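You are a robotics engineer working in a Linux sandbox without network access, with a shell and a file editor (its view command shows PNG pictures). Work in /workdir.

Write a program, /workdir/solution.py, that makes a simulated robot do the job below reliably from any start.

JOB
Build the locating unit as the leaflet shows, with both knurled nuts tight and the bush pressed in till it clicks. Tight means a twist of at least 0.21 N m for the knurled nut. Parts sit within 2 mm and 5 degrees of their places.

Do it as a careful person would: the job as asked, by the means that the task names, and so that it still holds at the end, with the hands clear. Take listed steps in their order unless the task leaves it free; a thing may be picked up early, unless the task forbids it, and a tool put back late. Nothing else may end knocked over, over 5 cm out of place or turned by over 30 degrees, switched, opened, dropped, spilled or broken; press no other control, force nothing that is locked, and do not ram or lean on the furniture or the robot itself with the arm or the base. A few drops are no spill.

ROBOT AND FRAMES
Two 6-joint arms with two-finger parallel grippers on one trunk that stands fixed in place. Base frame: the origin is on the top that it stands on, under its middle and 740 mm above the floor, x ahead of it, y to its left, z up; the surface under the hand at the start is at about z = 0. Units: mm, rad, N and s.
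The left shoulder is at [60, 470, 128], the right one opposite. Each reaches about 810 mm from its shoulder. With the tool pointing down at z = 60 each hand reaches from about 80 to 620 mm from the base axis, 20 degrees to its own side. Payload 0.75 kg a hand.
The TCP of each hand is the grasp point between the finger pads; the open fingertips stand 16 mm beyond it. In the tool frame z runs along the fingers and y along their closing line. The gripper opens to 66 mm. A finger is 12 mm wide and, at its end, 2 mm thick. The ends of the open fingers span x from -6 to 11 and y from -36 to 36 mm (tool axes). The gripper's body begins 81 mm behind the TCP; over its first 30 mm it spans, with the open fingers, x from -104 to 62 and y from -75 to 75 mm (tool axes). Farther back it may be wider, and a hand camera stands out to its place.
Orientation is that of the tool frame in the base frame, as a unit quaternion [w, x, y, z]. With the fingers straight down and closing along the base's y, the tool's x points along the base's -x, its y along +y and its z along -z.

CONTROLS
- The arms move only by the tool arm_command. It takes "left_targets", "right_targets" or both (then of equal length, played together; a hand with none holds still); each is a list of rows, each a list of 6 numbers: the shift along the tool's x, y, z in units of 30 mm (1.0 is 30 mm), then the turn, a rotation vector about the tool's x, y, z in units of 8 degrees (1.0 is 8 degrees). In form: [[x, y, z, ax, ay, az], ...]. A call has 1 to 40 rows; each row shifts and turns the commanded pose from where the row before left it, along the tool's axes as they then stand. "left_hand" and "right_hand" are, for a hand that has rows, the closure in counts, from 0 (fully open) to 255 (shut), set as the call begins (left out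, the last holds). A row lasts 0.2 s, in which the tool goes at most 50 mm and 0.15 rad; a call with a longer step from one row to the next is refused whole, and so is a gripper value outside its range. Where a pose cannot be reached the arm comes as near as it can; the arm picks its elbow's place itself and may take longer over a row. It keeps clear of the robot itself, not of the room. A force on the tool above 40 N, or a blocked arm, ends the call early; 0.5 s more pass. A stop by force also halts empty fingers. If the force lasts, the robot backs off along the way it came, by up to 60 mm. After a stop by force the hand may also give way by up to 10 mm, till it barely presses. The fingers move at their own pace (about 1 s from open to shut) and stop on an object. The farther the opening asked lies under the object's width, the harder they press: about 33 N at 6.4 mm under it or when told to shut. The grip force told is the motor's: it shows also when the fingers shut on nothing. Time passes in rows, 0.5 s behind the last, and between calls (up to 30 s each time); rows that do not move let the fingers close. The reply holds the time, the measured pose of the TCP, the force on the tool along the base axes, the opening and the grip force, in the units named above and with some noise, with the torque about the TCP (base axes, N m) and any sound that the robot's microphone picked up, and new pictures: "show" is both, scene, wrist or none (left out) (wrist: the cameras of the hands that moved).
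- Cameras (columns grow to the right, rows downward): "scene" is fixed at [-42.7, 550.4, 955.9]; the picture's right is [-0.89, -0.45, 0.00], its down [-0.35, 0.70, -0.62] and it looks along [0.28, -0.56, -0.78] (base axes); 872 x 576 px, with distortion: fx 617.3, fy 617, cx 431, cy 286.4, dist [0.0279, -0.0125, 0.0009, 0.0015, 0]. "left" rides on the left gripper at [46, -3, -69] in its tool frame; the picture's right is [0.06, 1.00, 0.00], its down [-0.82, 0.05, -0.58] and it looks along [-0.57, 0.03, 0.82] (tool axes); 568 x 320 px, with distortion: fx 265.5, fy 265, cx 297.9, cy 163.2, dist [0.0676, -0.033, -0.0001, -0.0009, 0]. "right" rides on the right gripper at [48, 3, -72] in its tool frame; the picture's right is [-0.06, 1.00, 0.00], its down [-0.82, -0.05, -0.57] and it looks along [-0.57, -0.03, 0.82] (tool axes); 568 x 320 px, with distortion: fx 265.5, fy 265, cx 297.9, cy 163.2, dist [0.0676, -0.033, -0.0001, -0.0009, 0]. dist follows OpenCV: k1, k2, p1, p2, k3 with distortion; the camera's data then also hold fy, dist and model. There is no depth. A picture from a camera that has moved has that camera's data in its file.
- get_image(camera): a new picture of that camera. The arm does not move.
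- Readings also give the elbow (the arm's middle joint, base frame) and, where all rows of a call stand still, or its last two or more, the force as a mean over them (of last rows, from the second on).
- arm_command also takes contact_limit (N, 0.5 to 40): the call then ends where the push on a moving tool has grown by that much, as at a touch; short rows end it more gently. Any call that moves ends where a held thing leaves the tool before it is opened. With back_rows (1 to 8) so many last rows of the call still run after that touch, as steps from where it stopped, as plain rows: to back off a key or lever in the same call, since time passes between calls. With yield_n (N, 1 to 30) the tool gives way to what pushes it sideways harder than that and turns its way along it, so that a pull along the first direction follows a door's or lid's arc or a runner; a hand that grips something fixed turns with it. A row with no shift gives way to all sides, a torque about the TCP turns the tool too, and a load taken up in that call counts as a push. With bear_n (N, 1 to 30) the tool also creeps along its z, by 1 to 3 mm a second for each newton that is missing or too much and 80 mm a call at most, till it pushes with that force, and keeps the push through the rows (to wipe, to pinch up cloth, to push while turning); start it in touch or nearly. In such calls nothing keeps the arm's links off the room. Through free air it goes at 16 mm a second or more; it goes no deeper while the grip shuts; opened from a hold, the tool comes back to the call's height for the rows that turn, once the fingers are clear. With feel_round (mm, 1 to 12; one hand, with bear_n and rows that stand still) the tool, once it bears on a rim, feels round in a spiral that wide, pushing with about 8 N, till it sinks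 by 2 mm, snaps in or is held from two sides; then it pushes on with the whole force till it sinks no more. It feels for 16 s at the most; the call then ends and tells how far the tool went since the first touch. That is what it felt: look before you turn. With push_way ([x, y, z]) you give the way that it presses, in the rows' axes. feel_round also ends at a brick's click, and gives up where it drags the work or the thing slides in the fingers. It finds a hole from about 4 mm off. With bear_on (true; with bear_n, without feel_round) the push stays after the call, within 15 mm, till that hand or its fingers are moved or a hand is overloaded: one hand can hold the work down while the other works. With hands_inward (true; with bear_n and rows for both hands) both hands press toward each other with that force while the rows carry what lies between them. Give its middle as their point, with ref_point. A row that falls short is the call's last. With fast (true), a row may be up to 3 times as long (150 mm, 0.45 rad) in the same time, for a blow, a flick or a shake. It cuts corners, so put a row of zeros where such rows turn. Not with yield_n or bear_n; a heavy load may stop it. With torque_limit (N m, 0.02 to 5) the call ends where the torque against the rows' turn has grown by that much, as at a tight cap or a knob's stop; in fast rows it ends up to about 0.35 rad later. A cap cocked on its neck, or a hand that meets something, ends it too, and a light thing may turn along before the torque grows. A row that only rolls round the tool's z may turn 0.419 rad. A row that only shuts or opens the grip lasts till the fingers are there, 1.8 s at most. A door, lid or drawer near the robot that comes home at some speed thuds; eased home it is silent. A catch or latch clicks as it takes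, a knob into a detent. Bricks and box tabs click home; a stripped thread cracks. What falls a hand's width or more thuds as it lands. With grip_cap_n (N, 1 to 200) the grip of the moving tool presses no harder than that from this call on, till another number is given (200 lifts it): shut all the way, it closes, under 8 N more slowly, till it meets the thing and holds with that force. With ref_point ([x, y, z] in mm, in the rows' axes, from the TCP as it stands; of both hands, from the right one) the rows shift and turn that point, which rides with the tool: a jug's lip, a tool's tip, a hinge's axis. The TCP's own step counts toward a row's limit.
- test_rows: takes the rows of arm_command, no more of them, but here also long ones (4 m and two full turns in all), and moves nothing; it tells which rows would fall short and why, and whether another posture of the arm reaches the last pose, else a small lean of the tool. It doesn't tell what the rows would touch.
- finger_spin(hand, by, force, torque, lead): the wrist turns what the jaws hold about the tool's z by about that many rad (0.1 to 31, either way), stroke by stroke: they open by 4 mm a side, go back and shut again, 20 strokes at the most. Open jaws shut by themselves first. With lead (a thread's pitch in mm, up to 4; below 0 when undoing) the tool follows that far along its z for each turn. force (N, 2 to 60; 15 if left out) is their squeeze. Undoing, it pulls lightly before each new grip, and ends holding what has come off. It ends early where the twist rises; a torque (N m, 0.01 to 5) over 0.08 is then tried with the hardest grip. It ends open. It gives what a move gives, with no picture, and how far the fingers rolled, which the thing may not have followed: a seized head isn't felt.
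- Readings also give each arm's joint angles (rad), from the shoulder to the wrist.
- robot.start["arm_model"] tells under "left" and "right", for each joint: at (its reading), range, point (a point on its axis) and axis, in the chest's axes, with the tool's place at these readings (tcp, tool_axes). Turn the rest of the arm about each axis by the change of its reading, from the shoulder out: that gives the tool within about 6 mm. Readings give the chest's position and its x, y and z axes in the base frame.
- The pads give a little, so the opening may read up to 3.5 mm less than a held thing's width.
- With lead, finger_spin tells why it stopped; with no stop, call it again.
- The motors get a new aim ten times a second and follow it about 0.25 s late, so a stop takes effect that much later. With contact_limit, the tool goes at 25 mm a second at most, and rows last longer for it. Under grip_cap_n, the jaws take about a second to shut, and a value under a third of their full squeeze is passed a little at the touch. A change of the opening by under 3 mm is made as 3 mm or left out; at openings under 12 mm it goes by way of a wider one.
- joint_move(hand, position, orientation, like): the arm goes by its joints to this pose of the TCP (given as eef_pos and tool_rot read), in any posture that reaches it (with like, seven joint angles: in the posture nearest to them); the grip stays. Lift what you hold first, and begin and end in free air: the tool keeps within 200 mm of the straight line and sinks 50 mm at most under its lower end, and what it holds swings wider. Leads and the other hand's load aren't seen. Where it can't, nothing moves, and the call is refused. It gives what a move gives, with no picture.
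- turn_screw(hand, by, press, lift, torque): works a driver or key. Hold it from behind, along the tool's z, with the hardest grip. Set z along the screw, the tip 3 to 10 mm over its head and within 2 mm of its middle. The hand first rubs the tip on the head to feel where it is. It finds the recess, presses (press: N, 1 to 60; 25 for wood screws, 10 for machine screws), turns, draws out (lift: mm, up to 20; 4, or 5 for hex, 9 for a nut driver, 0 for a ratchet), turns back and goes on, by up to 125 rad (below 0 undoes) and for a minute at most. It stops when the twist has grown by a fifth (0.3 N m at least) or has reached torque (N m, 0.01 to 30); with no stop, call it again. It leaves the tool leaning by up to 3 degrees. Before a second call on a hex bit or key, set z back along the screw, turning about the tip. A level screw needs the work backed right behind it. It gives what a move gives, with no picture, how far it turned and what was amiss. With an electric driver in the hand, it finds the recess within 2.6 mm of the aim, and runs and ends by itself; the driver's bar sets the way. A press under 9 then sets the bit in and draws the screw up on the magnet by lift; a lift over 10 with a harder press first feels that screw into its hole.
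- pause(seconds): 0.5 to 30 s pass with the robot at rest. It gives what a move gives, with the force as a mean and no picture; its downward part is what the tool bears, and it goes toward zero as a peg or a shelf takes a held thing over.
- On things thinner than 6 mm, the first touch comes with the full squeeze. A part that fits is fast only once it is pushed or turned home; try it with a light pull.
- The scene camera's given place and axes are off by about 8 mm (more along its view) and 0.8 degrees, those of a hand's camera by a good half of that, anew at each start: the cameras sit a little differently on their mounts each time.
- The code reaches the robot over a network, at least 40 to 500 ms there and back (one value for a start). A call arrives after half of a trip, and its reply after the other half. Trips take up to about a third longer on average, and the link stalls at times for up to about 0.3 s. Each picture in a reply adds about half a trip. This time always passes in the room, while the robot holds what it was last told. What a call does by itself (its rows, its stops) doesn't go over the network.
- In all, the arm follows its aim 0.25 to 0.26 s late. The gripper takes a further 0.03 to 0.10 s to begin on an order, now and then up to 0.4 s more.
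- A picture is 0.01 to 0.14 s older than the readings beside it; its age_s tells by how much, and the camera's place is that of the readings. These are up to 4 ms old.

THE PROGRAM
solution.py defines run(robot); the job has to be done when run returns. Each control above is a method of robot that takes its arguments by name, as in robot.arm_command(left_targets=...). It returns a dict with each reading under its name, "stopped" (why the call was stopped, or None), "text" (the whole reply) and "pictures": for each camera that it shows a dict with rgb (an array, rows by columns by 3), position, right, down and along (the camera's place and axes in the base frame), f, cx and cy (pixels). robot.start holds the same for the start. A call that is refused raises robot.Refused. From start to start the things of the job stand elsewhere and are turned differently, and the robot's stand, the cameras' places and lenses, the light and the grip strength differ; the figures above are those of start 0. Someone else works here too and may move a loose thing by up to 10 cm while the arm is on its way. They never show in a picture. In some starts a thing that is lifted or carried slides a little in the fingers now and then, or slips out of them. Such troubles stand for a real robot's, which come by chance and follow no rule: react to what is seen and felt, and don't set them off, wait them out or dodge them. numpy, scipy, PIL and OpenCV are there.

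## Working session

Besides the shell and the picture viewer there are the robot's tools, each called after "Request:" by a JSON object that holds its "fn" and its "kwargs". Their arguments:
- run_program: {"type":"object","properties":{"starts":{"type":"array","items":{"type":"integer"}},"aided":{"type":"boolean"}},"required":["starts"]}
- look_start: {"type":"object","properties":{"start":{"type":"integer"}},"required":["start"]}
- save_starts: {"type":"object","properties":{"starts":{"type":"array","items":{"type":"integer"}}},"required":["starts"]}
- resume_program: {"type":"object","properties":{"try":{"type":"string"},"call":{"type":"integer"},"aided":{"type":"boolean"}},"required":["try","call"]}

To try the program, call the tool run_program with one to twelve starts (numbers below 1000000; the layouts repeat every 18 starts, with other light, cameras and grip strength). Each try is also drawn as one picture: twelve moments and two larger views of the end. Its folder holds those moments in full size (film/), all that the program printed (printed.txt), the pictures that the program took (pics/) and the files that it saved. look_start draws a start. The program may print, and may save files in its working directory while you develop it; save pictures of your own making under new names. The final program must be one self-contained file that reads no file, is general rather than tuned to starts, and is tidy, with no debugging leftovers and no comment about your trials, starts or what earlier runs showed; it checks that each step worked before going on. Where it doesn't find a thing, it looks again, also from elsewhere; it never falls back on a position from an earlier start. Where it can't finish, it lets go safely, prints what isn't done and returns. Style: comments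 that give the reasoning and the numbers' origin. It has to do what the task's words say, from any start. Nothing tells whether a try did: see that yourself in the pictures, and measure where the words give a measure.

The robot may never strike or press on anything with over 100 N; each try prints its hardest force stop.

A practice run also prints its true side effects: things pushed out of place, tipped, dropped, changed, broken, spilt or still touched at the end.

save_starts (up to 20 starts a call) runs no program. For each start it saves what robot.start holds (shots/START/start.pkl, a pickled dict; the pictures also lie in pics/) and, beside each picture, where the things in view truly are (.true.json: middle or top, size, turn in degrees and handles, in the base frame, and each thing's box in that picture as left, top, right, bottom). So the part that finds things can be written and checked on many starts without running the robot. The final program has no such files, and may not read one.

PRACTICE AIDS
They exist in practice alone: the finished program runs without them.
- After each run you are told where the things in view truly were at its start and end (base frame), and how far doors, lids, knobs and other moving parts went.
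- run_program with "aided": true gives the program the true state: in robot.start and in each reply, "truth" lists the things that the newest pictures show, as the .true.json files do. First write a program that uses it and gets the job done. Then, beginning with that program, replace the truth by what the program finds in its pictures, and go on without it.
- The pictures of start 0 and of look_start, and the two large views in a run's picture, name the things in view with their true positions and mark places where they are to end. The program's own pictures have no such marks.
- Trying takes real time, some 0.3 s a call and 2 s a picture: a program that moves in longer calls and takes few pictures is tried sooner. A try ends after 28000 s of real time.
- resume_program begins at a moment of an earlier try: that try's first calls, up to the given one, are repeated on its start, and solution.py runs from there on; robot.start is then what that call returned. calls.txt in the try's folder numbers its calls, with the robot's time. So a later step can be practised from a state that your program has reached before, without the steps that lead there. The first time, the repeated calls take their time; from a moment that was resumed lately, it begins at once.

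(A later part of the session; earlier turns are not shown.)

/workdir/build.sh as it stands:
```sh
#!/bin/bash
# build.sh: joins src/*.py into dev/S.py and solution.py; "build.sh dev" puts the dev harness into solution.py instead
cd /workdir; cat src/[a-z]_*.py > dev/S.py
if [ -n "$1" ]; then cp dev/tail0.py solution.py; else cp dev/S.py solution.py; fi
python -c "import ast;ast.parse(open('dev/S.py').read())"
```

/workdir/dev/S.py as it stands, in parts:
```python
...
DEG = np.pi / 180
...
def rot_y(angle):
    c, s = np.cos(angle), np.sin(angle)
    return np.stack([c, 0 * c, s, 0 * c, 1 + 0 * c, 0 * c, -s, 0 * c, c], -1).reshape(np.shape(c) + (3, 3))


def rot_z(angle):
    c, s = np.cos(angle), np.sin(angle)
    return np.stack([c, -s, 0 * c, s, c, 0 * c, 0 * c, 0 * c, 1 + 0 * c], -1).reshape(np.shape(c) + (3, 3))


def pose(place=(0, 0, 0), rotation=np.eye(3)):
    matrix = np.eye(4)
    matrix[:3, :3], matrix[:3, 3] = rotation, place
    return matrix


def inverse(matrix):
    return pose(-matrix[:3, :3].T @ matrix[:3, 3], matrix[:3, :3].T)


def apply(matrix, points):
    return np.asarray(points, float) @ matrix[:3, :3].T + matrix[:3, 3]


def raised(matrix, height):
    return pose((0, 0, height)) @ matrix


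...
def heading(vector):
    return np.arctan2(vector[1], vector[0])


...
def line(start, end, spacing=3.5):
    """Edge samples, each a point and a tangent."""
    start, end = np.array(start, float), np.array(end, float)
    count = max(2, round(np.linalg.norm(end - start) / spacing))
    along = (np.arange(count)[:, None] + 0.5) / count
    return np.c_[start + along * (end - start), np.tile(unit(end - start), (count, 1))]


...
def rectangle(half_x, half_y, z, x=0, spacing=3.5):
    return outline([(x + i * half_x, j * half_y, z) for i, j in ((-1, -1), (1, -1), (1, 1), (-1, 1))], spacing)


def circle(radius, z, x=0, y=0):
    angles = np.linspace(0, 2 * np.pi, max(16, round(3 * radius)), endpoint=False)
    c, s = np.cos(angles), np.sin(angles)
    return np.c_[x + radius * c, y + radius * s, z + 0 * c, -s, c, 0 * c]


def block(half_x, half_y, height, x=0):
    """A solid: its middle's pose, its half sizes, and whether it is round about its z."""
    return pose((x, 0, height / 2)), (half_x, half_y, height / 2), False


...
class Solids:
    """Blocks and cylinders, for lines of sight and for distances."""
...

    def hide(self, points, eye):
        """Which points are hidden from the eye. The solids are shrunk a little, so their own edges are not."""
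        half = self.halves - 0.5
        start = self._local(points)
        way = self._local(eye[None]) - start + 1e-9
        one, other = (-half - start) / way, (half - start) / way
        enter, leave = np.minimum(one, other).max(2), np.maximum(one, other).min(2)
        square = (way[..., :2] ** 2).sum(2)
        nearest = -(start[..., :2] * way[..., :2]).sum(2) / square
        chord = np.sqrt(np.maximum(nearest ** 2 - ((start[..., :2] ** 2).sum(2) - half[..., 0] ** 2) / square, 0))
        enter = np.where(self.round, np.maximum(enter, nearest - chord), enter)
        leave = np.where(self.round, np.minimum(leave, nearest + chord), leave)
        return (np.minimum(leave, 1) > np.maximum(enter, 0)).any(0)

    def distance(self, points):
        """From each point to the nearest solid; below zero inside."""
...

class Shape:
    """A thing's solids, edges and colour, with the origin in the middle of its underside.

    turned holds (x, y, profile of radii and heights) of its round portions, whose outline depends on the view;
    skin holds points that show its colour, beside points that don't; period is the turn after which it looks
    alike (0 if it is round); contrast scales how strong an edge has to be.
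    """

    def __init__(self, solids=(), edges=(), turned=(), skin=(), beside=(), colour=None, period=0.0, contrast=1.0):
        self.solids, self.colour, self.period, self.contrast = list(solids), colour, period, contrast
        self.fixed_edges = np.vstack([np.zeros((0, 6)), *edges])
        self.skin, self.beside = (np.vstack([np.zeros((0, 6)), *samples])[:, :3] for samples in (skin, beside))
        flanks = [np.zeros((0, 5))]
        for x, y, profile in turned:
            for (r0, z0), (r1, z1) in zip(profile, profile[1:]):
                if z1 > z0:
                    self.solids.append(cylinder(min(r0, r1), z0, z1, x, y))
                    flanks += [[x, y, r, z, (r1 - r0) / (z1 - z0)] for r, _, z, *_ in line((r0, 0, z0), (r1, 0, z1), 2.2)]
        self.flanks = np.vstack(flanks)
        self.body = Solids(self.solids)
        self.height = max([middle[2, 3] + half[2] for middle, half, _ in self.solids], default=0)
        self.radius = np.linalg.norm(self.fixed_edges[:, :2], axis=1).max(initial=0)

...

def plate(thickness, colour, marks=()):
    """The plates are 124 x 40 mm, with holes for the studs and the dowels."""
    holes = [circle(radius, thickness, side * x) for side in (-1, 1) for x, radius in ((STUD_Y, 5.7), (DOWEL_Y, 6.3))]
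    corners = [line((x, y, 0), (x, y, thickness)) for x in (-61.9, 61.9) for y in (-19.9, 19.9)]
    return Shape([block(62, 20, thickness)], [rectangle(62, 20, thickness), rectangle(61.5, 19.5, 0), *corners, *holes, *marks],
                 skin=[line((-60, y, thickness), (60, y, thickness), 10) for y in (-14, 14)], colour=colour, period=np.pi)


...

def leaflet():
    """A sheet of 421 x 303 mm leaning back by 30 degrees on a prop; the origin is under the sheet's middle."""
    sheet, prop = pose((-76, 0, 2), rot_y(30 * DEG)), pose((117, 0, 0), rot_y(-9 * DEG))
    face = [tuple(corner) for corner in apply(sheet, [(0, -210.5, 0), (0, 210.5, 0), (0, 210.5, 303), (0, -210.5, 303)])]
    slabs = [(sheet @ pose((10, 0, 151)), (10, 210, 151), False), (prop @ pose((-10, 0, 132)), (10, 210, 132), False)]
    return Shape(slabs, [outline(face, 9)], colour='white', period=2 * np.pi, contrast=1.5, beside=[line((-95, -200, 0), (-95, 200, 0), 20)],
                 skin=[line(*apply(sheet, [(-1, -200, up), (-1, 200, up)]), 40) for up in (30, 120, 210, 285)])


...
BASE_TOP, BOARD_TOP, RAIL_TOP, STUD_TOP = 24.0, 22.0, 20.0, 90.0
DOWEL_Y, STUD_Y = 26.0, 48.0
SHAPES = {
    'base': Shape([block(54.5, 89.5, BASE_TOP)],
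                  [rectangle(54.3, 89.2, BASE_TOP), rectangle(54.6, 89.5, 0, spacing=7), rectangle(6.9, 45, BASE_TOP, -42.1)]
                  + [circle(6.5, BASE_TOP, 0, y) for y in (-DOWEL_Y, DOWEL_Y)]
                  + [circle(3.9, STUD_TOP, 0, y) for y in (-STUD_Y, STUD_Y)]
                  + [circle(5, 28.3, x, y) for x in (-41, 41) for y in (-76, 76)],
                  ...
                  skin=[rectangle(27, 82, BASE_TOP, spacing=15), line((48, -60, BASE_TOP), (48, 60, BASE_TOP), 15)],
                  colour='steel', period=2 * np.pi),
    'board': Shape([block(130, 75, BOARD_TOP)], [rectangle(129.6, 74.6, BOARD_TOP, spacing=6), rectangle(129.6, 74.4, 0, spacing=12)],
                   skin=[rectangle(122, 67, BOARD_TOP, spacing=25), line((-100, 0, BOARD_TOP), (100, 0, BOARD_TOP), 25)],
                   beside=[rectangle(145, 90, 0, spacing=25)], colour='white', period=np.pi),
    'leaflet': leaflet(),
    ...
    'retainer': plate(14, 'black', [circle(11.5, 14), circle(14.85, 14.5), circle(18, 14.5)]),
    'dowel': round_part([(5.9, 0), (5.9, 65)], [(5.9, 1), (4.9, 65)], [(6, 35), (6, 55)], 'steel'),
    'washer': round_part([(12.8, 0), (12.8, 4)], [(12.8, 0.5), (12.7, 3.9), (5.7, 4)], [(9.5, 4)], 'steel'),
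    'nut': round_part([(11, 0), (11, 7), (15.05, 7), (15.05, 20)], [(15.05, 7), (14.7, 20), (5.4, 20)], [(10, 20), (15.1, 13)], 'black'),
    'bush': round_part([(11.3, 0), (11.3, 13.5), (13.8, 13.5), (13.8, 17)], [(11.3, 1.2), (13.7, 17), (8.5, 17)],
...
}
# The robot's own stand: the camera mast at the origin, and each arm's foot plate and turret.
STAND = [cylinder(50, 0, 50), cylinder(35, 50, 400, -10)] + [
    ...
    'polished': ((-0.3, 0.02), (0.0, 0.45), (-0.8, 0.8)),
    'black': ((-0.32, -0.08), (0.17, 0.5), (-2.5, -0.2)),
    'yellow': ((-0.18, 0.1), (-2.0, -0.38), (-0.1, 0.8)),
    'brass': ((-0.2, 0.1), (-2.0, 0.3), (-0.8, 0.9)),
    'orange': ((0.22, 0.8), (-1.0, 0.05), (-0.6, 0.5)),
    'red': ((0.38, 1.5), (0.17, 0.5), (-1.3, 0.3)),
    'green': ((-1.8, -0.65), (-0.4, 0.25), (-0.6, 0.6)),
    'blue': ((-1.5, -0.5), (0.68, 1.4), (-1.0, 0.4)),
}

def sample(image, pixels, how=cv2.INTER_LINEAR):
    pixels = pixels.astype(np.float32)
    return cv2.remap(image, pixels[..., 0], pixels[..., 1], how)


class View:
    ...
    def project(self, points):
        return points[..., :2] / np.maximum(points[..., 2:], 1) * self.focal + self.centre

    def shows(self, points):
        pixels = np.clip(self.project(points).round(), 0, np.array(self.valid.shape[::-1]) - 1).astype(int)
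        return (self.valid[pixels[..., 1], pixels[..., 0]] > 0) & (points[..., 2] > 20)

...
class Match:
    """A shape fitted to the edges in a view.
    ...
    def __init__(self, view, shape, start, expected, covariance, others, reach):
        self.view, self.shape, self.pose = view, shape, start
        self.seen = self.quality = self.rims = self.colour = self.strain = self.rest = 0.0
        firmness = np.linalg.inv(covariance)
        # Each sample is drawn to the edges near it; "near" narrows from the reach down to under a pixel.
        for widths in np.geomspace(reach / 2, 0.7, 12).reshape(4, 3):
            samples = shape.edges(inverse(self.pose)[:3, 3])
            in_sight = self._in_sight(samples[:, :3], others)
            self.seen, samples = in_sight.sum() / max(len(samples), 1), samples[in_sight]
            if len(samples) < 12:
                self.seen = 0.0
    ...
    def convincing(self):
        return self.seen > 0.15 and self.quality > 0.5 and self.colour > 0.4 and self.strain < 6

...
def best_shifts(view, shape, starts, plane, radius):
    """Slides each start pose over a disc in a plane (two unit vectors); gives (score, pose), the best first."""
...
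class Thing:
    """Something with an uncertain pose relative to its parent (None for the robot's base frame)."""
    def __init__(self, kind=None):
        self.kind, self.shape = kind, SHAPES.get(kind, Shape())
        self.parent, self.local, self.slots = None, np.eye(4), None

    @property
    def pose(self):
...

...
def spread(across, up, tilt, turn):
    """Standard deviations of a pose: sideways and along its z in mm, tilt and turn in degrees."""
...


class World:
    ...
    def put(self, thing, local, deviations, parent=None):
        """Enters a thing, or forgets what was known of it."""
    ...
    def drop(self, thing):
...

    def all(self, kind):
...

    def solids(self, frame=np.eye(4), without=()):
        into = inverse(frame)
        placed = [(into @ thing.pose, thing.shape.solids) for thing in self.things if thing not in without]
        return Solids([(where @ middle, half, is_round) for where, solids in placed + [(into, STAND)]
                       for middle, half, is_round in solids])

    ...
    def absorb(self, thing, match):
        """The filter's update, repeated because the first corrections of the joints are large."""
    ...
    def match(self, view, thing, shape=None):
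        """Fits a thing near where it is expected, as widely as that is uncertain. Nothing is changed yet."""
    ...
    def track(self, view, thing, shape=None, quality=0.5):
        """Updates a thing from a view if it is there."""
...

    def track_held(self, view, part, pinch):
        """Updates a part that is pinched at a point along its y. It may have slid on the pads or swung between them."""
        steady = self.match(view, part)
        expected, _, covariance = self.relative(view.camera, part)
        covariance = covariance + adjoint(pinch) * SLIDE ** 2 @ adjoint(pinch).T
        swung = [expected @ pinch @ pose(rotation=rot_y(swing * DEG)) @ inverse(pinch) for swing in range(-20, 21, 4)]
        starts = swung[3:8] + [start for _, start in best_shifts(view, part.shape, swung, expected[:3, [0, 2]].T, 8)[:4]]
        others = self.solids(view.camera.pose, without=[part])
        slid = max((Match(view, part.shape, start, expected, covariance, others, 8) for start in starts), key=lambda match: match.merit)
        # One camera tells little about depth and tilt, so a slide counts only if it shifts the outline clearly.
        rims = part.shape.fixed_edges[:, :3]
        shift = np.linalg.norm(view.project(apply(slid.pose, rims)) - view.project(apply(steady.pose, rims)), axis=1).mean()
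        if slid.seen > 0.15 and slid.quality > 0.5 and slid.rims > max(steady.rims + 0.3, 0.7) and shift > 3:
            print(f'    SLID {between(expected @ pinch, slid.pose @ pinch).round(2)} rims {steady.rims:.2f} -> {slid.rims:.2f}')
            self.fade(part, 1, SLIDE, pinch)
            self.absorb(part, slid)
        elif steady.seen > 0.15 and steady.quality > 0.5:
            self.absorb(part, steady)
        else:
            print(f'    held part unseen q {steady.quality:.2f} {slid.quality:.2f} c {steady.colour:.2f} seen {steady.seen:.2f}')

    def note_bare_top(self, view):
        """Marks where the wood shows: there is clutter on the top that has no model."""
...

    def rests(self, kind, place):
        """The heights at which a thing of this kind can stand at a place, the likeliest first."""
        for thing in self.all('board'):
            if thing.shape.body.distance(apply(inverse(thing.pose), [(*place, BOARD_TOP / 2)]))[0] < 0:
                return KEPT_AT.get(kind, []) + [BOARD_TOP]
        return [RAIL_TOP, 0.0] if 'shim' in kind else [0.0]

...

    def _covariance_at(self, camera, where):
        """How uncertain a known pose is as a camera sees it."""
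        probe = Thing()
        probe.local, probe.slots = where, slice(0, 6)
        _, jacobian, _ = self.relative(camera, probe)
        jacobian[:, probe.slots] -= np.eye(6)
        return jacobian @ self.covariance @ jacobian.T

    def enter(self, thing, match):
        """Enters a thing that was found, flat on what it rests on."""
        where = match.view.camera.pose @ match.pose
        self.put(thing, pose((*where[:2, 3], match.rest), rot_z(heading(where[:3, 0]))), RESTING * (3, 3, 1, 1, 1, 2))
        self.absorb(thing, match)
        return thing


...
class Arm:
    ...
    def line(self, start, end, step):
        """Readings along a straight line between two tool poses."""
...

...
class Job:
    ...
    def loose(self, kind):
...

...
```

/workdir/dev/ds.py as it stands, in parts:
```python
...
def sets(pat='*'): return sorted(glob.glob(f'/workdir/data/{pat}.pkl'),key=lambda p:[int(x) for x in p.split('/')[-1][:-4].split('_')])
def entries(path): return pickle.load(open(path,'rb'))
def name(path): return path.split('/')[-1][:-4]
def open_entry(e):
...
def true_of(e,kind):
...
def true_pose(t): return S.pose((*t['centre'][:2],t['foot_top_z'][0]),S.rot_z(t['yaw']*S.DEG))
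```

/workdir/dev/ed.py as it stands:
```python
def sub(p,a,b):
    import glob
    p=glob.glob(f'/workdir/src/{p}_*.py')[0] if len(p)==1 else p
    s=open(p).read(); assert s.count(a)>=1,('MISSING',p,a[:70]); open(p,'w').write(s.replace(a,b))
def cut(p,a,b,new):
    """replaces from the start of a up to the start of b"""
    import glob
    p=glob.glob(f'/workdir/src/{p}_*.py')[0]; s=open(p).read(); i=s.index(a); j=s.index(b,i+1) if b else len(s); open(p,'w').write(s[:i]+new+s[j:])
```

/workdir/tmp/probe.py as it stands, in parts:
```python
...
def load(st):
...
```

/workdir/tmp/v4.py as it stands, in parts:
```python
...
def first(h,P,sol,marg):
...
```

```bash
cd /workdir; export OMP_NUM_THREADS=1 OPENBLAS_NUM_THREADS=1; export PYTHONPATH=$PYTHONPATH:/workdir/dev; cp -r src tmp/src_014; cat > tmp/e1.py <<'E'
from ed import *
sub('a',"""    matrix = np.eye(4)
    matrix[:3, :3], matrix[:3, 3] = rotation, place
""","""    matrix = np.zeros(np.shape(rotation)[:-2] + (4, 4))
    matrix[..., :3, :3], matrix[..., :3, 3], matrix[..., 3, 3] = rotation, place, 1
""")
sub('b',"""    def hide(self, points, eye):
        \"\"\"Which points are hidden from the eye. The solids are shrunk a little, so their own edges are not.\"\"\"
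        half = self.halves - 0.5
""","""    def hide(self, points, eye, margin=-0.5):
        \"\"\"Which points are hidden from the eye. With the solids shrunk a little, their own edges are not.\"\"\"
        half = self.halves + margin
""")
cut('b','class Shape:','        self.fixed_edges =','''class Shape:
    """A thing's solids, edges and colour, with the origin in the middle of its underside.

    turned holds (x, y, profile of radii and heights) of its round portions, whose outline depends on the view;
    skin holds points that show its colour, beside points that don't; period is the turn after which it looks
    alike (0 if it is round); contrast scales how strong an edge has to be; deck is the height of its flat top.
    """

    own = np.eye(4)    # the part's own frame, which differs once it has toppled

    def __init__(self, solids=(), edges=(), turned=(), skin=(), beside=(), colour=None, period=0.0, contrast=1.0, deck=0.0):
        self.solids, self.colour, self.period, self.contrast, self.deck = list(solids), colour, period, contrast, deck
''')
sub('b',"""        self.height = max([middle[2, 3] + half[2] for middle, half, _ in self.solids], default=0)
""","")
cut('b','def plate(','def leaflet','''class Toppled(Shape):
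    """A round part that has fallen over by so many degrees."""

    def __init__(self, upright, angle):
        rims = upright.fixed_edges[:, :3]
        own = pose(rotation=rot_y(angle * DEG)) @ pose((0, 0, -rims[:, 2].max() / 2))
        self.upright, self.own = upright, raised(own, -apply(own, rims)[:, 2].min())
        super().__init__([(self.own @ middle, half, is_round) for middle, half, is_round in upright.solids],
                         [self._carry(upright.fixed_edges)], skin=[self._carry(np.tile(upright.skin, 2))],
                         colour=upright.colour, period=0 if angle == 180 else 2 * np.pi, contrast=upright.contrast)

    def _carry(self, samples):
        return np.c_[apply(self.own, samples[:, :3]), samples[:, 3:6] @ self.own[:3, :3].T, samples[:, 6:]]

    def edges(self, eye):
        return self._carry(self.upright.edges(apply(inverse(self.own), eye)))


def plate(thickness, colour, marks=()):
    """The plates are 124 x 40 mm, with holes for the studs and the dowels."""
    holes = [circle(radius, thickness, side * x) for side in (-1, 1) for x, radius in ((STUD_Y, 5.7), (DOWEL_Y, 6.3))]
    corners = [line((x, y, 0), (x, y, thickness)) for x in (-61.9, 61.9) for y in (-19.9, 19.9)]
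    return Shape([block(62, 20, thickness)], [rectangle(62, 20, thickness), rectangle(61.5, 19.5, 0), *corners, *holes, *marks],
                 skin=[line((-60, y, thickness), (60, y, thickness), 10) for y in (-14, 14)],
                 colour=colour, period=np.pi, deck=thickness)


def round_part(profile, rims, skin, colour, contrast=1.0):
    return Shape(edges=[circle(*rim) for rim in rims], turned=[(0, 0, profile)],
                 skin=[circle(*ring) for ring in skin], colour=colour, contrast=contrast)


def dowel(*marks):
    """It mirrors what is around it, so its outline is faint."""
    return round_part([(5.9, 0), (5.9, 65)], [(5.9, 1), (4.9, 65), *marks], [(6, 35), (6, 55)], 'steel', 0.6)


''')
sub('b',"colour='steel', period=2 * np.pi),","colour='steel', period=2 * np.pi, deck=BASE_TOP),")
sub('b',"colour='white', period=np.pi),","colour='white', period=np.pi, deck=BOARD_TOP),")
cut('b',"    'dowel': round_part","    'washer'","    'dowel': dowel(),\n")
cut('b',"    'nut': round_part","    'ring'","""    'nut': round_part([(11, 0), (11, 7), (15.05, 7), (15.05, 20)], [(5.4, 0), (10.8, 0), (15.05, 7), (14.7, 20), (5.4, 20)],
                      [(8, 0), (15.1, 13), (10, 20)], 'black'),
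    'bush': round_part([(11.3, 0), (11.3, 13.5), (13.8, 13.5), (13.8, 17)], [(8.5, 0), (11.3, 1.2), (13.7, 17), (8.5, 17)],
                       [(11, 17), (11.3, 6)], 'brass'),
""")
sub('b',"""# The robot's own stand""","""# Where parts are kept, by what lies under them: the dowels stand in holes of the board, whose dark rim shows
# better than they do, the washers lie on its posts, and the shims on two rails.
KEPT = {('dowel', 'board'): (dowel((7.4, 17)), 5.0), ('washer', 'board'): (SHAPES['washer'], 34.0),
        **{(kind, None): (SHAPES[kind], RAIL_TOP) for kind in SHAPES if 'shim' in kind}}
# How a part that has slipped out may lie: on its side or upside down. The bush's flange keeps its axis aslant.
TOPPLED = {kind: [Toppled(SHAPES[kind], angle) for angle in angles]
           for kind, angles in (('dowel', [90]), ('pin', [90]), ('ring', [90]), ('nut', [90, 180]), ('bush', [79.5, 180]))}
# The robot's own stand""")
cut('c',"    'black':","    'brass'","""    'black': ((-0.32, -0.08), (0.17, 0.5), (-2.5, -0.15)),
    'yellow': ((-0.26, 0.1), (-2.0, -0.32), (-0.8, 0.8)),
""")
sub('c',"""    'orange': ((0.22, 0.8), (-1.0, 0.05), (-0.6, 0.5)),""","""    'orange': ((0.2, 0.8), (-1.0, 0.05), (-1.0, 0.5)),""")
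sub('c',"""    'blue': ((-1.5, -0.5), (0.68, 1.4), (-1.0, 0.4)),
}""","""    'blue': ((-1.5, -0.48), (0.65, 1.4), (-1.2, 0.4)),
}
MIRRORS = ('steel', 'polished')    # these take on the colour of what is next to them""")
sub('c',"""self.quality > 0.5 and self.colour > 0.4 and self.strain < 6""","""self.quality > 0.5 and self.strain < 6 and (self.colour > 0.4 or self.shape.colour in MIRRORS)""")
sub('c',"self.colour = self.strain = self.rest = 0.0","self.colour = self.strain = 0.0")
E
python tmp/e1.py; ./build.sh; cat > tmp/v5.py <<'E'
from ds import *
res={}
for p in sets():
    for e in entries(p):
        if not e['phase'].endswith(('take','survey')) or e['step'] not in(None,'dowel'): continue
        W,arm,view=open_entry(e)
        ds=[t for t in W.all('dowel') if t.parent is None and min([np.linalg.norm(true_pose(x)[:3,3]-t.pose[:3,3]) for x in true_of(e,'dowel')],default=99)<7]
        if not ds: continue
        for t in W.all('base')+W.all('board'): W.track(view,t)
        for t in ds:
            if np.linalg.norm(S.apply(S.inverse(arm.camera.pose),t.pose[:3,3]))>330: continue
            for r,c in[(0,1),(0,.6),(7,.6),(7.3,.6),(7.6,.6),(7.9,.6),(7.6,.4),(7.6,1)]:
                sh=S.dowel((r,17)) if r else S.dowel(); sh.contrast=c; m=W.match(view,t,sh)
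                if m.seen>.4: res.setdefault((r,c),[]).append((m.quality,m.rims,m.strain,m.seen))
for k,v in res.items(): v=np.array(v); print(k,len(v),np.percentile(v[:,0],[1,5,25,50]),np.percentile(v[:,1],[1,5,25,50]),np.percentile(v[:,2],[50,95]),np.median(v[:,3]))
E
python tmp/v5.py
```

```text
(0, 1) 64 [0.22 0.51 0.68 0.77] [0.04 0.32 0.65 0.88] [1.1  2.83] 0.6976744186046512
(0, 0.6) 64 [0.27 0.53 0.7  0.8 ] [0.05 0.32 0.69 0.88] [1.07 2.83] 0.6976744186046512
(7, 0.6) 66 [0.33 0.63 0.71 0.78] [0.31 0.59 0.71 0.8 ] [1.79 2.99] 0.7512376237623762
(7.3, 0.6) 65 [0.34 0.61 0.73 0.8 ] [0.22 0.6  0.78 0.87] [1.3  2.82] 0.7475728155339806
(7.6, 0.6) 65 [0.38 0.62 0.74 0.81] [0.23 0.58 0.82 0.91] [1.09 2.97] 0.7475728155339806
(7.9, 0.6) 65 [0.36 0.63 0.73 0.81] [0.26 0.53 0.82 0.91] [1.12 3.14] 0.7450980392156863
(7.6, 0.4) 65 [0.42 0.61 0.74 0.82] [0.24 0.58 0.84 0.91] [1.08 2.97] 0.7475728155339806
(7.6, 1) 65 [0.32 0.6  0.73 0.79] [0.2  0.58 0.82 0.91] [1.09 2.99] 0.7475728155339806
```

```bash
cd /workdir; export OMP_NUM_THREADS=1 OPENBLAS_NUM_THREADS=1; export PYTHONPATH=$PYTHONPATH:/workdir/dev; cat > tmp/e2.py <<'E'
from ed import *
sub('b',"dowel((7.4, 17))","dowel((7.6, 17))")
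sub('d',"""        self.parent, self.local, self.slots = None, np.eye(4), None
""","""        self.parent, self.local, self.slots = None, np.eye(4), None
        self.credit = 1    # how often it was seen, less how often it was plainly not there
""")
sub('d',"""    def solids(self, frame""","""    def loose(self, kinds):
        return [thing for thing in self.things if thing.kind in kinds and thing.parent is None]

    def solids(self, frame""")
sub('d',"""rims {steady.rims:.2f} -> {slid.rims:.2f}')""","""rims {steady.rims:.2f} -> {slid.rims:.2f}')  # dbg""")
sub('d',"""        else:
            print(f'    held part unseen q {steady.quality:.2f} {slid.quality:.2f} c {steady.colour:.2f} seen {steady.seen:.2f}')
""","""        else:  # dbg
            print(f'    held part unseen q {steady.quality:.2f} {slid.quality:.2f} c {steady.colour:.2f} seen {steady.seen:.2f}')  # dbg

    def review(self, view):
        \"\"\"Checks the loose parts in a view, and drops what was a false find or has been taken away.\"\"\"
        for part in self.loose(PARTS):
            if np.linalg.norm(part.pose[:3, 3] - view.camera.pose[:3, 3]) < sight(part.kind):
                match = self.match(view, part)
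                if match.seen > 0.3 and match.convincing and match.quality > 0.58:
                    self.absorb(part, match)
                    part.credit = min(part.credit + 1, 3)
                elif match.seen > 0.5:
                    part.credit -= 1
                    print(f'    missed {part.kind} {part.pose[:3, 3].round()} q {match.quality:.2f} seen {match.seen:.2f} credit {part.credit}')  # dbg
                    if not part.credit:
                        self.drop(part)
""")
cut('d',"    def rests(","    def _covariance_at",'''    def shown(self, view, farthest):
        """The cells of the top on which a part would show whole, and near enough."""
        points = apply(inverse(view.camera.pose), CELLS + (0, 0, BASE_TOP + 1))
        in_sight = cv2.erode((view.shows(points) & (np.linalg.norm(points, axis=2) < farthest)).astype(np.uint8), np.ones((5, 5)))
        return (in_sight > 0) & ~self.solids(view.camera.pose).hide(points.reshape(-1, 3), np.zeros(3)).reshape(in_sight.shape)

    def postures(self, kind, places):
        """For each place, how a thing of a kind can rest there, as (shape, height); the likeliest comes first."""
        floors = [(0.0, None)] * len(places)
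        for thing in self.things:
            if thing.shape.deck and kind in PARTS:
                under = thing.shape.body.distance(apply(inverse(thing.pose), np.c_[places, 0 * places[:, 0] + thing.pose[2, 3] + 1.5])) < 0
                top = round(thing.pose[2, 3] + thing.shape.deck)
                floors = [(top, thing.kind) if covers and top > floor[0] else floor for covers, floor in zip(under, floors)]
        return [([KEPT[kind, below]] if (kind, below) in KEPT else [])
                + [(shape, height) for shape in [SHAPES[kind]] + TOPPLED.get(kind, [])] for height, below in floors]

    def search(self, view, kind, astray):
        """Looks for one more thing of a kind; one that is astray may rest in any posture. Gives the best find or None."""
        into, others = inverse(view.camera.pose), self.solids(view.camera.pose)
        rounds = Solids([(into @ thing.pose @ solid[0], *solid[1:]) for thing in self.things for solid in thing.shape.solids if solid[2]])
        places = LEAFLET_SEEDS if kind == 'leaflet' else self._seeds(view, kind)
        proposals = {}
        for place, postures in zip(places, self.postures(kind, places)):
            for rank, (shape, height) in enumerate(postures[:None if astray else 1]):
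                # Turning in steps that shift its far end by 8 mm keeps an outline within the blur of the coarse search.
                turns = np.arange(0, shape.period, 8 / shape.radius) if shape.period else [0]
                if kind == 'leaflet':
                    turns = np.arange(-0.5, 0.5, 0.05)
                starts = [into @ pose((*place, height), rot_z(turn)) for turn in turns]
                for score, start in best_shifts(view, shape, starts, into[:3, :2].T, 0.4 * shape.radius + 15 if is_large(kind) else 22)[:2]:
                    proposals.setdefault(shape, []).append((score, start, height, rank))
        finds = []
        for shape, entries in proposals.items():
            entries = (entry for entry in sorted(entries, key=lambda entry: -entry[0]) if self._stands_free(shape, entry[1], others, rounds))
            for _, start, height, rank in itertools.islice(entries, 12):
                # A plate that was dropped may lie aslant on something.
                for doubt, deviations in enumerate([RESTING, ASLANT] if astray and shape.deck else [RESTING]):
                    covariance = self._covariance_at(view.camera, view.camera.pose @ start) + np.diag(deviations ** 2)
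                    match = Match(view, shape, start, start, covariance, others, 6 + 2 * doubt)
                    if (self._is_find(kind, match) and self._stands_free(shape, match.pose, others, rounds)
                            and (shape, height) in self.postures(kind, (view.camera.pose @ match.pose)[None, :2, 3])[0]):
                        finds.append((match.merit - 0.04 * min(rank, 2) - 0.12 * doubt, match, height, deviations))
        return max(finds, key=lambda find: find[0])[1:] if finds else None

    @staticmethod
    def _is_find(kind, match):
        """The leaflet is too big for one picture, but a corner with two clean edges tells enough."""
        seen, quality = {'leaflet': (0.18, 0.85), 'board': (0.4, 0.8), 'base': (0.4, 0.72)}.get(kind, (0.4, 0.65))
        return match.convincing and match.colour > 0.4 and match.seen > seen and match.quality > quality

    @staticmethod
    def _stands_free(shape, where, others, rounds):
        """It may not lie within something known, nor line up with a known round thing, whose edges could pass for its own."""
        edges = apply(where, shape.edges(inverse(where)[:3, 3])[::3, :3])
        return (len(edges) > 0 and others.distance(apply(where, shape.skin)).min() > -2
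                and rounds.hide(3 * edges, np.zeros(3), margin=1.5).mean() < 0.4)

    def _seeds(self, view, kind):
        """Small things are sought all over the top; for the large ones only the best patches of their colour are tried."""
        shape, spacing = SHAPES[kind], 5 if is_large(kind) else 30
        places, middle = GRID[::spacing // 5, ::spacing // 5], shape.skin.mean(0)
        points = apply(inverse(view.camera.pose), places + (0, 0, middle[2] + 8))
        in_sight = view.shows(points) & (np.linalg.norm(points, axis=2) < sight(kind))
        if not is_large(kind):
            return places[cv2.dilate(in_sight.astype(np.uint8), np.ones((3, 3))) * (points[..., 2] > 40) > 0][:, :2]
        like, size = sample(view.like(shape.colour), view.project(points)) * in_sight, shape.radius / 3 / spacing
        patch = cv2.GaussianBlur(like, (0, 0), size) - 0.7 * cv2.GaussianBlur(like, (0, 0), 2.5 * size)
        peaks = (patch == cv2.dilate(patch, np.ones((int(2 * size) | 1,) * 2))) & (patch > 0.08)
        return places[peaks][np.argsort(-patch[peaks])[:8], :2] - (middle[0], 0)

''')
cut('d',"    def enter(",None,'''    def enter(self, kind, match, height, deviations):
        """Enters a thing that was found, and the rails under a shim."""
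        thing, where = Thing(kind), match.view.camera.pose @ match.pose
        level = pose((*where[:2, 3], height), rot_z(heading(where[:3, 0])))
        thing.shape = match.shape
        self.put(thing, level if deviations is RESTING else where, deviations * (3, 3, 1, 1, 1, 2))
        self.absorb(thing, match)
        if 'shim' in kind and height == RAIL_TOP and deviations is RESTING:
            self.put(Thing('rails'), raised(thing.pose, -RAIL_TOP), np.zeros(6))
        return thing


def is_large(kind):
    return SHAPES[kind].radius > 50


def sight(kind):
    """Up to what distance a thing shows well enough: the smallest then span some ten pixels."""
    return 900 if kind in LANDMARKS else 330 if kind in ON_BOARD else 450


LANDMARKS = ('base', 'leaflet', 'board')
ON_BOARD = ('nut', 'bush', 'washer', 'dowel')
PARTS = ('riser', 'green shim', 'blue shim', 'red shim', 'retainer', 'ring', *ON_BOARD, 'pin')
# The top in steps of 5 mm, and in cells of 20 mm.
GRID = np.stack(np.meshgrid(np.arange(-90, 760, 5.0), np.arange(-640, 641, 5.0), 0.0, indexing='ij'), -1)[:, :, 0]
CELLS = GRID[::4, ::4]
LEAFLET_SEEDS = np.array([(x, y) for x in range(400, 800, 120) for y in range(-420, 421, 120)], float)
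# How far a part may get out of place in the fingers; the pads allow no more than a slide and a swing.
SLIDE = np.array([3, 0.5, 3, 0.7 * DEG, 7 * DEG, 0.7 * DEG])
# A thing that rests somewhere is level and at a known height; its place and turn are free.
RESTING, ASLANT = spread(10, 0.3, 0.2, 10), spread(10, 8, 7, 10)


''')
E
python tmp/e2.py; ./build.sh; cat > tmp/ev2.py <<'E'
"""search on survey views: hides each kind from the world, searches, compares with the truth"""
from ds import *
import time
S.print=lambda *a,**k:None
out=[]; astray=len(sys.argv)>2
for p in sets():
    if int(name(p).split('_')[1])%2!=int(sys.argv[1]) or name(p)=='014_3': continue
    es=[e for e in entries(p) if e['phase'].endswith('survey')][:14]
    for e in es[::3 if astray else 1]:
        W,arm,view=open_entry(e)
        if not W.all('board'): continue
        for t in W.all('base')+W.all('board'): W.track(view,t)
        for t in W.loose(S.PARTS)+W.all('rails'): W.drop(t)
        for k in S.PARTS:
            T=[true_pose(t) for t in true_of(e,k)]; got=set(); t0=time.process_time()
            for _ in range(2 if k in('nut','dowel','washer') else 1):
                f=W.search(view,k,astray)
                if not f: break
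                m=f[0]; t=W.enter(k,*f); d=[np.linalg.norm(x[:3,3]-t.pose[:3,3]) for x in T]; ok=min(d,default=99)<14 and np.argmin(d) not in got and not isinstance(t.shape,S.Toppled) and f[2] is S.RESTING
                if ok: got.add(np.argmin(d))
                out.append((name(p),e['n'],k,'ok' if ok else 'FALSE',m.quality,m.rims,m.colour,m.seen,np.linalg.norm(m.pose[:3,3]),t.pose[:3,3].round(),type(t.shape).__name__,time.process_time()-t0))
            sh=W.shown(view,S.sight(k))
            for i,x in enumerate(T):
                c=((x[:2,3]-S.CELLS[0,0,:2])/20).round().astype(int)
                if i not in got and x[2,3]<40 and (sh[c[0],c[1]] or 0): out.append((name(p),e['n'],k,'MISS',0,0,0,0,np.linalg.norm(x[:3,3]-arm.camera.pose[:3,3]),x[:3,3],'',0))
pickle.dump(out,open(f'/workdir/tmp/ev2_{sys.argv[1]}.pkl','wb'))
E
cat > tmp/ev2r.py <<'E'
import pickle,numpy as np,collections
np.set_printoptions(precision=2,suppress=True,linewidth=200)
O=sum((pickle.load(open(f'/workdir/tmp/ev2_{i}.pkl','rb')) for i in(0,1)),[])
for k in sorted({o[2] for o in O}):
    A=np.array([o[4:8]+o[11:] for o in O if o[2]==k and o[3]=='ok']); print('%-10s'%k,dict(collections.Counter(o[3] for o in O if o[2]==k)),*([np.percentile(A[:,i],[0,10,50]) for i in range(3)]+[A[:,4].mean().round(1)] if len(A) else []))
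for o in [o for o in O if o[3]!='ok'][:45]: print(*o[:4],np.array(o[4:9]),*o[9:11])
E
time (python tmp/ev2.py 0 & python tmp/ev2.py 1; wait); python tmp/ev2r.py
```

```text
blue shim  {'ok': 13} [0.78 0.81 0.83] [0.78 0.81 0.83] [0.98 1.   1.  ] 0.1
bush       {'ok': 22, 'FALSE': 3} [0.66 0.73 0.91] [0.67 0.73 0.91] [0.9  0.99 1.  ] 0.2
dowel      {'ok': 66, 'FALSE': 22} [0.66 0.75 0.84] [0.75 0.81 0.88] [0.82 0.96 1.  ] 0.4
green shim {'ok': 13} [0.78 0.8  0.9 ] [0.78 0.8  0.9 ] [0.98 1.   1.  ] 0.1
nut        {'ok': 82, 'FALSE': 5} [0.65 0.7  0.84] [0.61 0.66 0.83] [0.9  0.95 0.98] 0.3
pin        {'ok': 46, 'FALSE': 2} [0.65 0.72 0.8 ] [0.52 0.61 0.69] [0.89 0.99 1.  ] 0.4
red shim   {'ok': 9} [0.91 0.92 0.94] [0.91 0.92 0.94] [0.73 0.94 1.  ] 0.1
retainer   {'ok': 25} [0.79 0.8  0.86] [0.79 0.8  0.86] [0.79 0.83 0.9 ] 0.2
ring       {'ok': 39} [0.89 0.93 0.96] [0.94 0.95 0.99] [0.97 0.98 1.  ] 0.3
riser      {'ok': 30, 'MISS': 1} [0.76 0.84 0.96] [0.76 0.84 0.96] [0.94 0.99 1.  ] 0.1
washer     {'ok': 36, 'FALSE': 2} [0.67 0.73 0.85] [0.7  0.73 0.84] [0.98 1.   1.  ] 0.3
014_4 37 bush FALSE [  0.74   0.73   0.86   0.87 300.82] [360. 268.  14.] Shape
014_6 34 dowel FALSE [  0.65   0.38   0.82   0.9  365.17] [ 555. -203.   -0.] Shape
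014_8 36 bush FALSE [  0.75   0.74   0.81   1.   303.94] [211. 123.  14.] Shape
014_8 38 dowel FALSE [  0.76   0.42   1.     0.89 307.84] [234. 360.   0.] Shape
014_8 238 dowel FALSE [  0.76   0.32   0.75   0.69 266.47] [279. -36.   0.] Shape
014_8 238 dowel FALSE [  0.65   0.49   0.63   0.98 241.24] [291. -45.  24.] Shape
014_8 243 dowel FALSE [  0.67   0.56   0.7    1.   250.37] [290. -91.  24.] Shape
014_8 243 dowel FALSE [  0.65   0.52   0.71   0.92 262.55] [290. -57.  24.] Shape
014_8 245 nut FALSE [  0.69   0.69   0.83   0.87 335.69] [345.   8.  76.] Shape
014_8 245 washer FALSE [  0.83   0.82   0.54   0.43 293.44] [328. -50.  76.] Shape
014_8 245 dowel FALSE [  0.68   0.33   1.     0.42 385.24] [ 431. -144.   -0.] Shape
014_10 29 pin FALSE [  0.88   0.95   1.     0.56 224.48] [ 137. -322.   22.] Shape
014_10 35 nut FALSE [  0.76   0.77   0.55   0.53 315.44] [274. 234.  14.] Shape
014_10 36 dowel FALSE [  0.66   0.17   0.99   0.83 331.55] [484. 153.  -0.] Shape
014_10 69 dowel FALSE [  0.68   0.33   0.98   0.56 258.61] [ 215. -267.    5.] Shape
014_12 32 dowel FALSE [  0.79   0.04   0.44   0.41 297.55] [ 200. -188.    0.] Shape
014_12 39 bush FALSE [  0.79   0.78   0.99   0.48 320.29] [115. 257.  14.] Shape
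014_12 40 dowel FALSE [  0.78   0.45   1.     0.83 306.31] [415. 359.   0.] Shape
014_1 31 dowel FALSE [  0.76   0.47   0.45   0.52 312.41] [353. 277.  -0.] Shape
014_5 110 dowel FALSE [  0.66   0.52   1.     1.   245.2 ] [241. 126.  24.] Shape
014_5 110 dowel FALSE [  0.67   0.45   1.     0.91 251.06] [241. 102.  24.] Shape
014_5 116 riser MISS [  0.     0.     0.     0.   403.35] [290. 100.  24.] 
014_7 27 dowel FALSE [  0.77   0.23   0.6    0.49 267.35] [ 374. -268.    0.] Shape
014_7 33 nut FALSE [  0.66   0.7    0.47   1.   305.67] [444. 143.  14.] Shape
014_7 204 dowel FALSE [  0.67   0.19   0.83   0.63 267.59] [289. -37.   0.] Shape
014_9 23 pin FALSE [  0.97   0.99   1.     0.41 223.57] [ 195. -277.   22.] Shape
014_9 28 dowel FALSE [  0.8    0.52   1.     1.   285.9 ] [149. 133.  24.] Shape
014_9 28 dowel FALSE [  0.75   0.39   1.     1.   299.14] [149.  93.  24.] Shape
014_9 30 nut FALSE [  0.74   0.7    0.53   1.   304.03] [231. 311.  14.] Shape
014_9 72 dowel FALSE [  0.79   0.55   0.67   0.64 377.24] [-12. -98.   0.] Shape
014_9 75 dowel FALSE [  0.85   0.46   0.9    0.68 309.38] [ 414. -157.   -0.] Shape
014_9 75 dowel FALSE [  0.67   0.27   1.     0.63 260.42] [ 265. -145.    5.] Shape
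014_11 27 dowel FALSE [  0.92   0.88   0.93   0.61 341.83] [ 510. -176.   -0.] Shape
014_11 29 washer FALSE [  0.68   0.66   0.59   1.   322.93] [144.  59.  14.] Shape
014_13 39 nut FALSE [  0.71   0.7    0.47   1.   306.36] [420. 112.  14.] Shape
real	2m48.681s
user	5m10.466s
sys	0m0.717s
```

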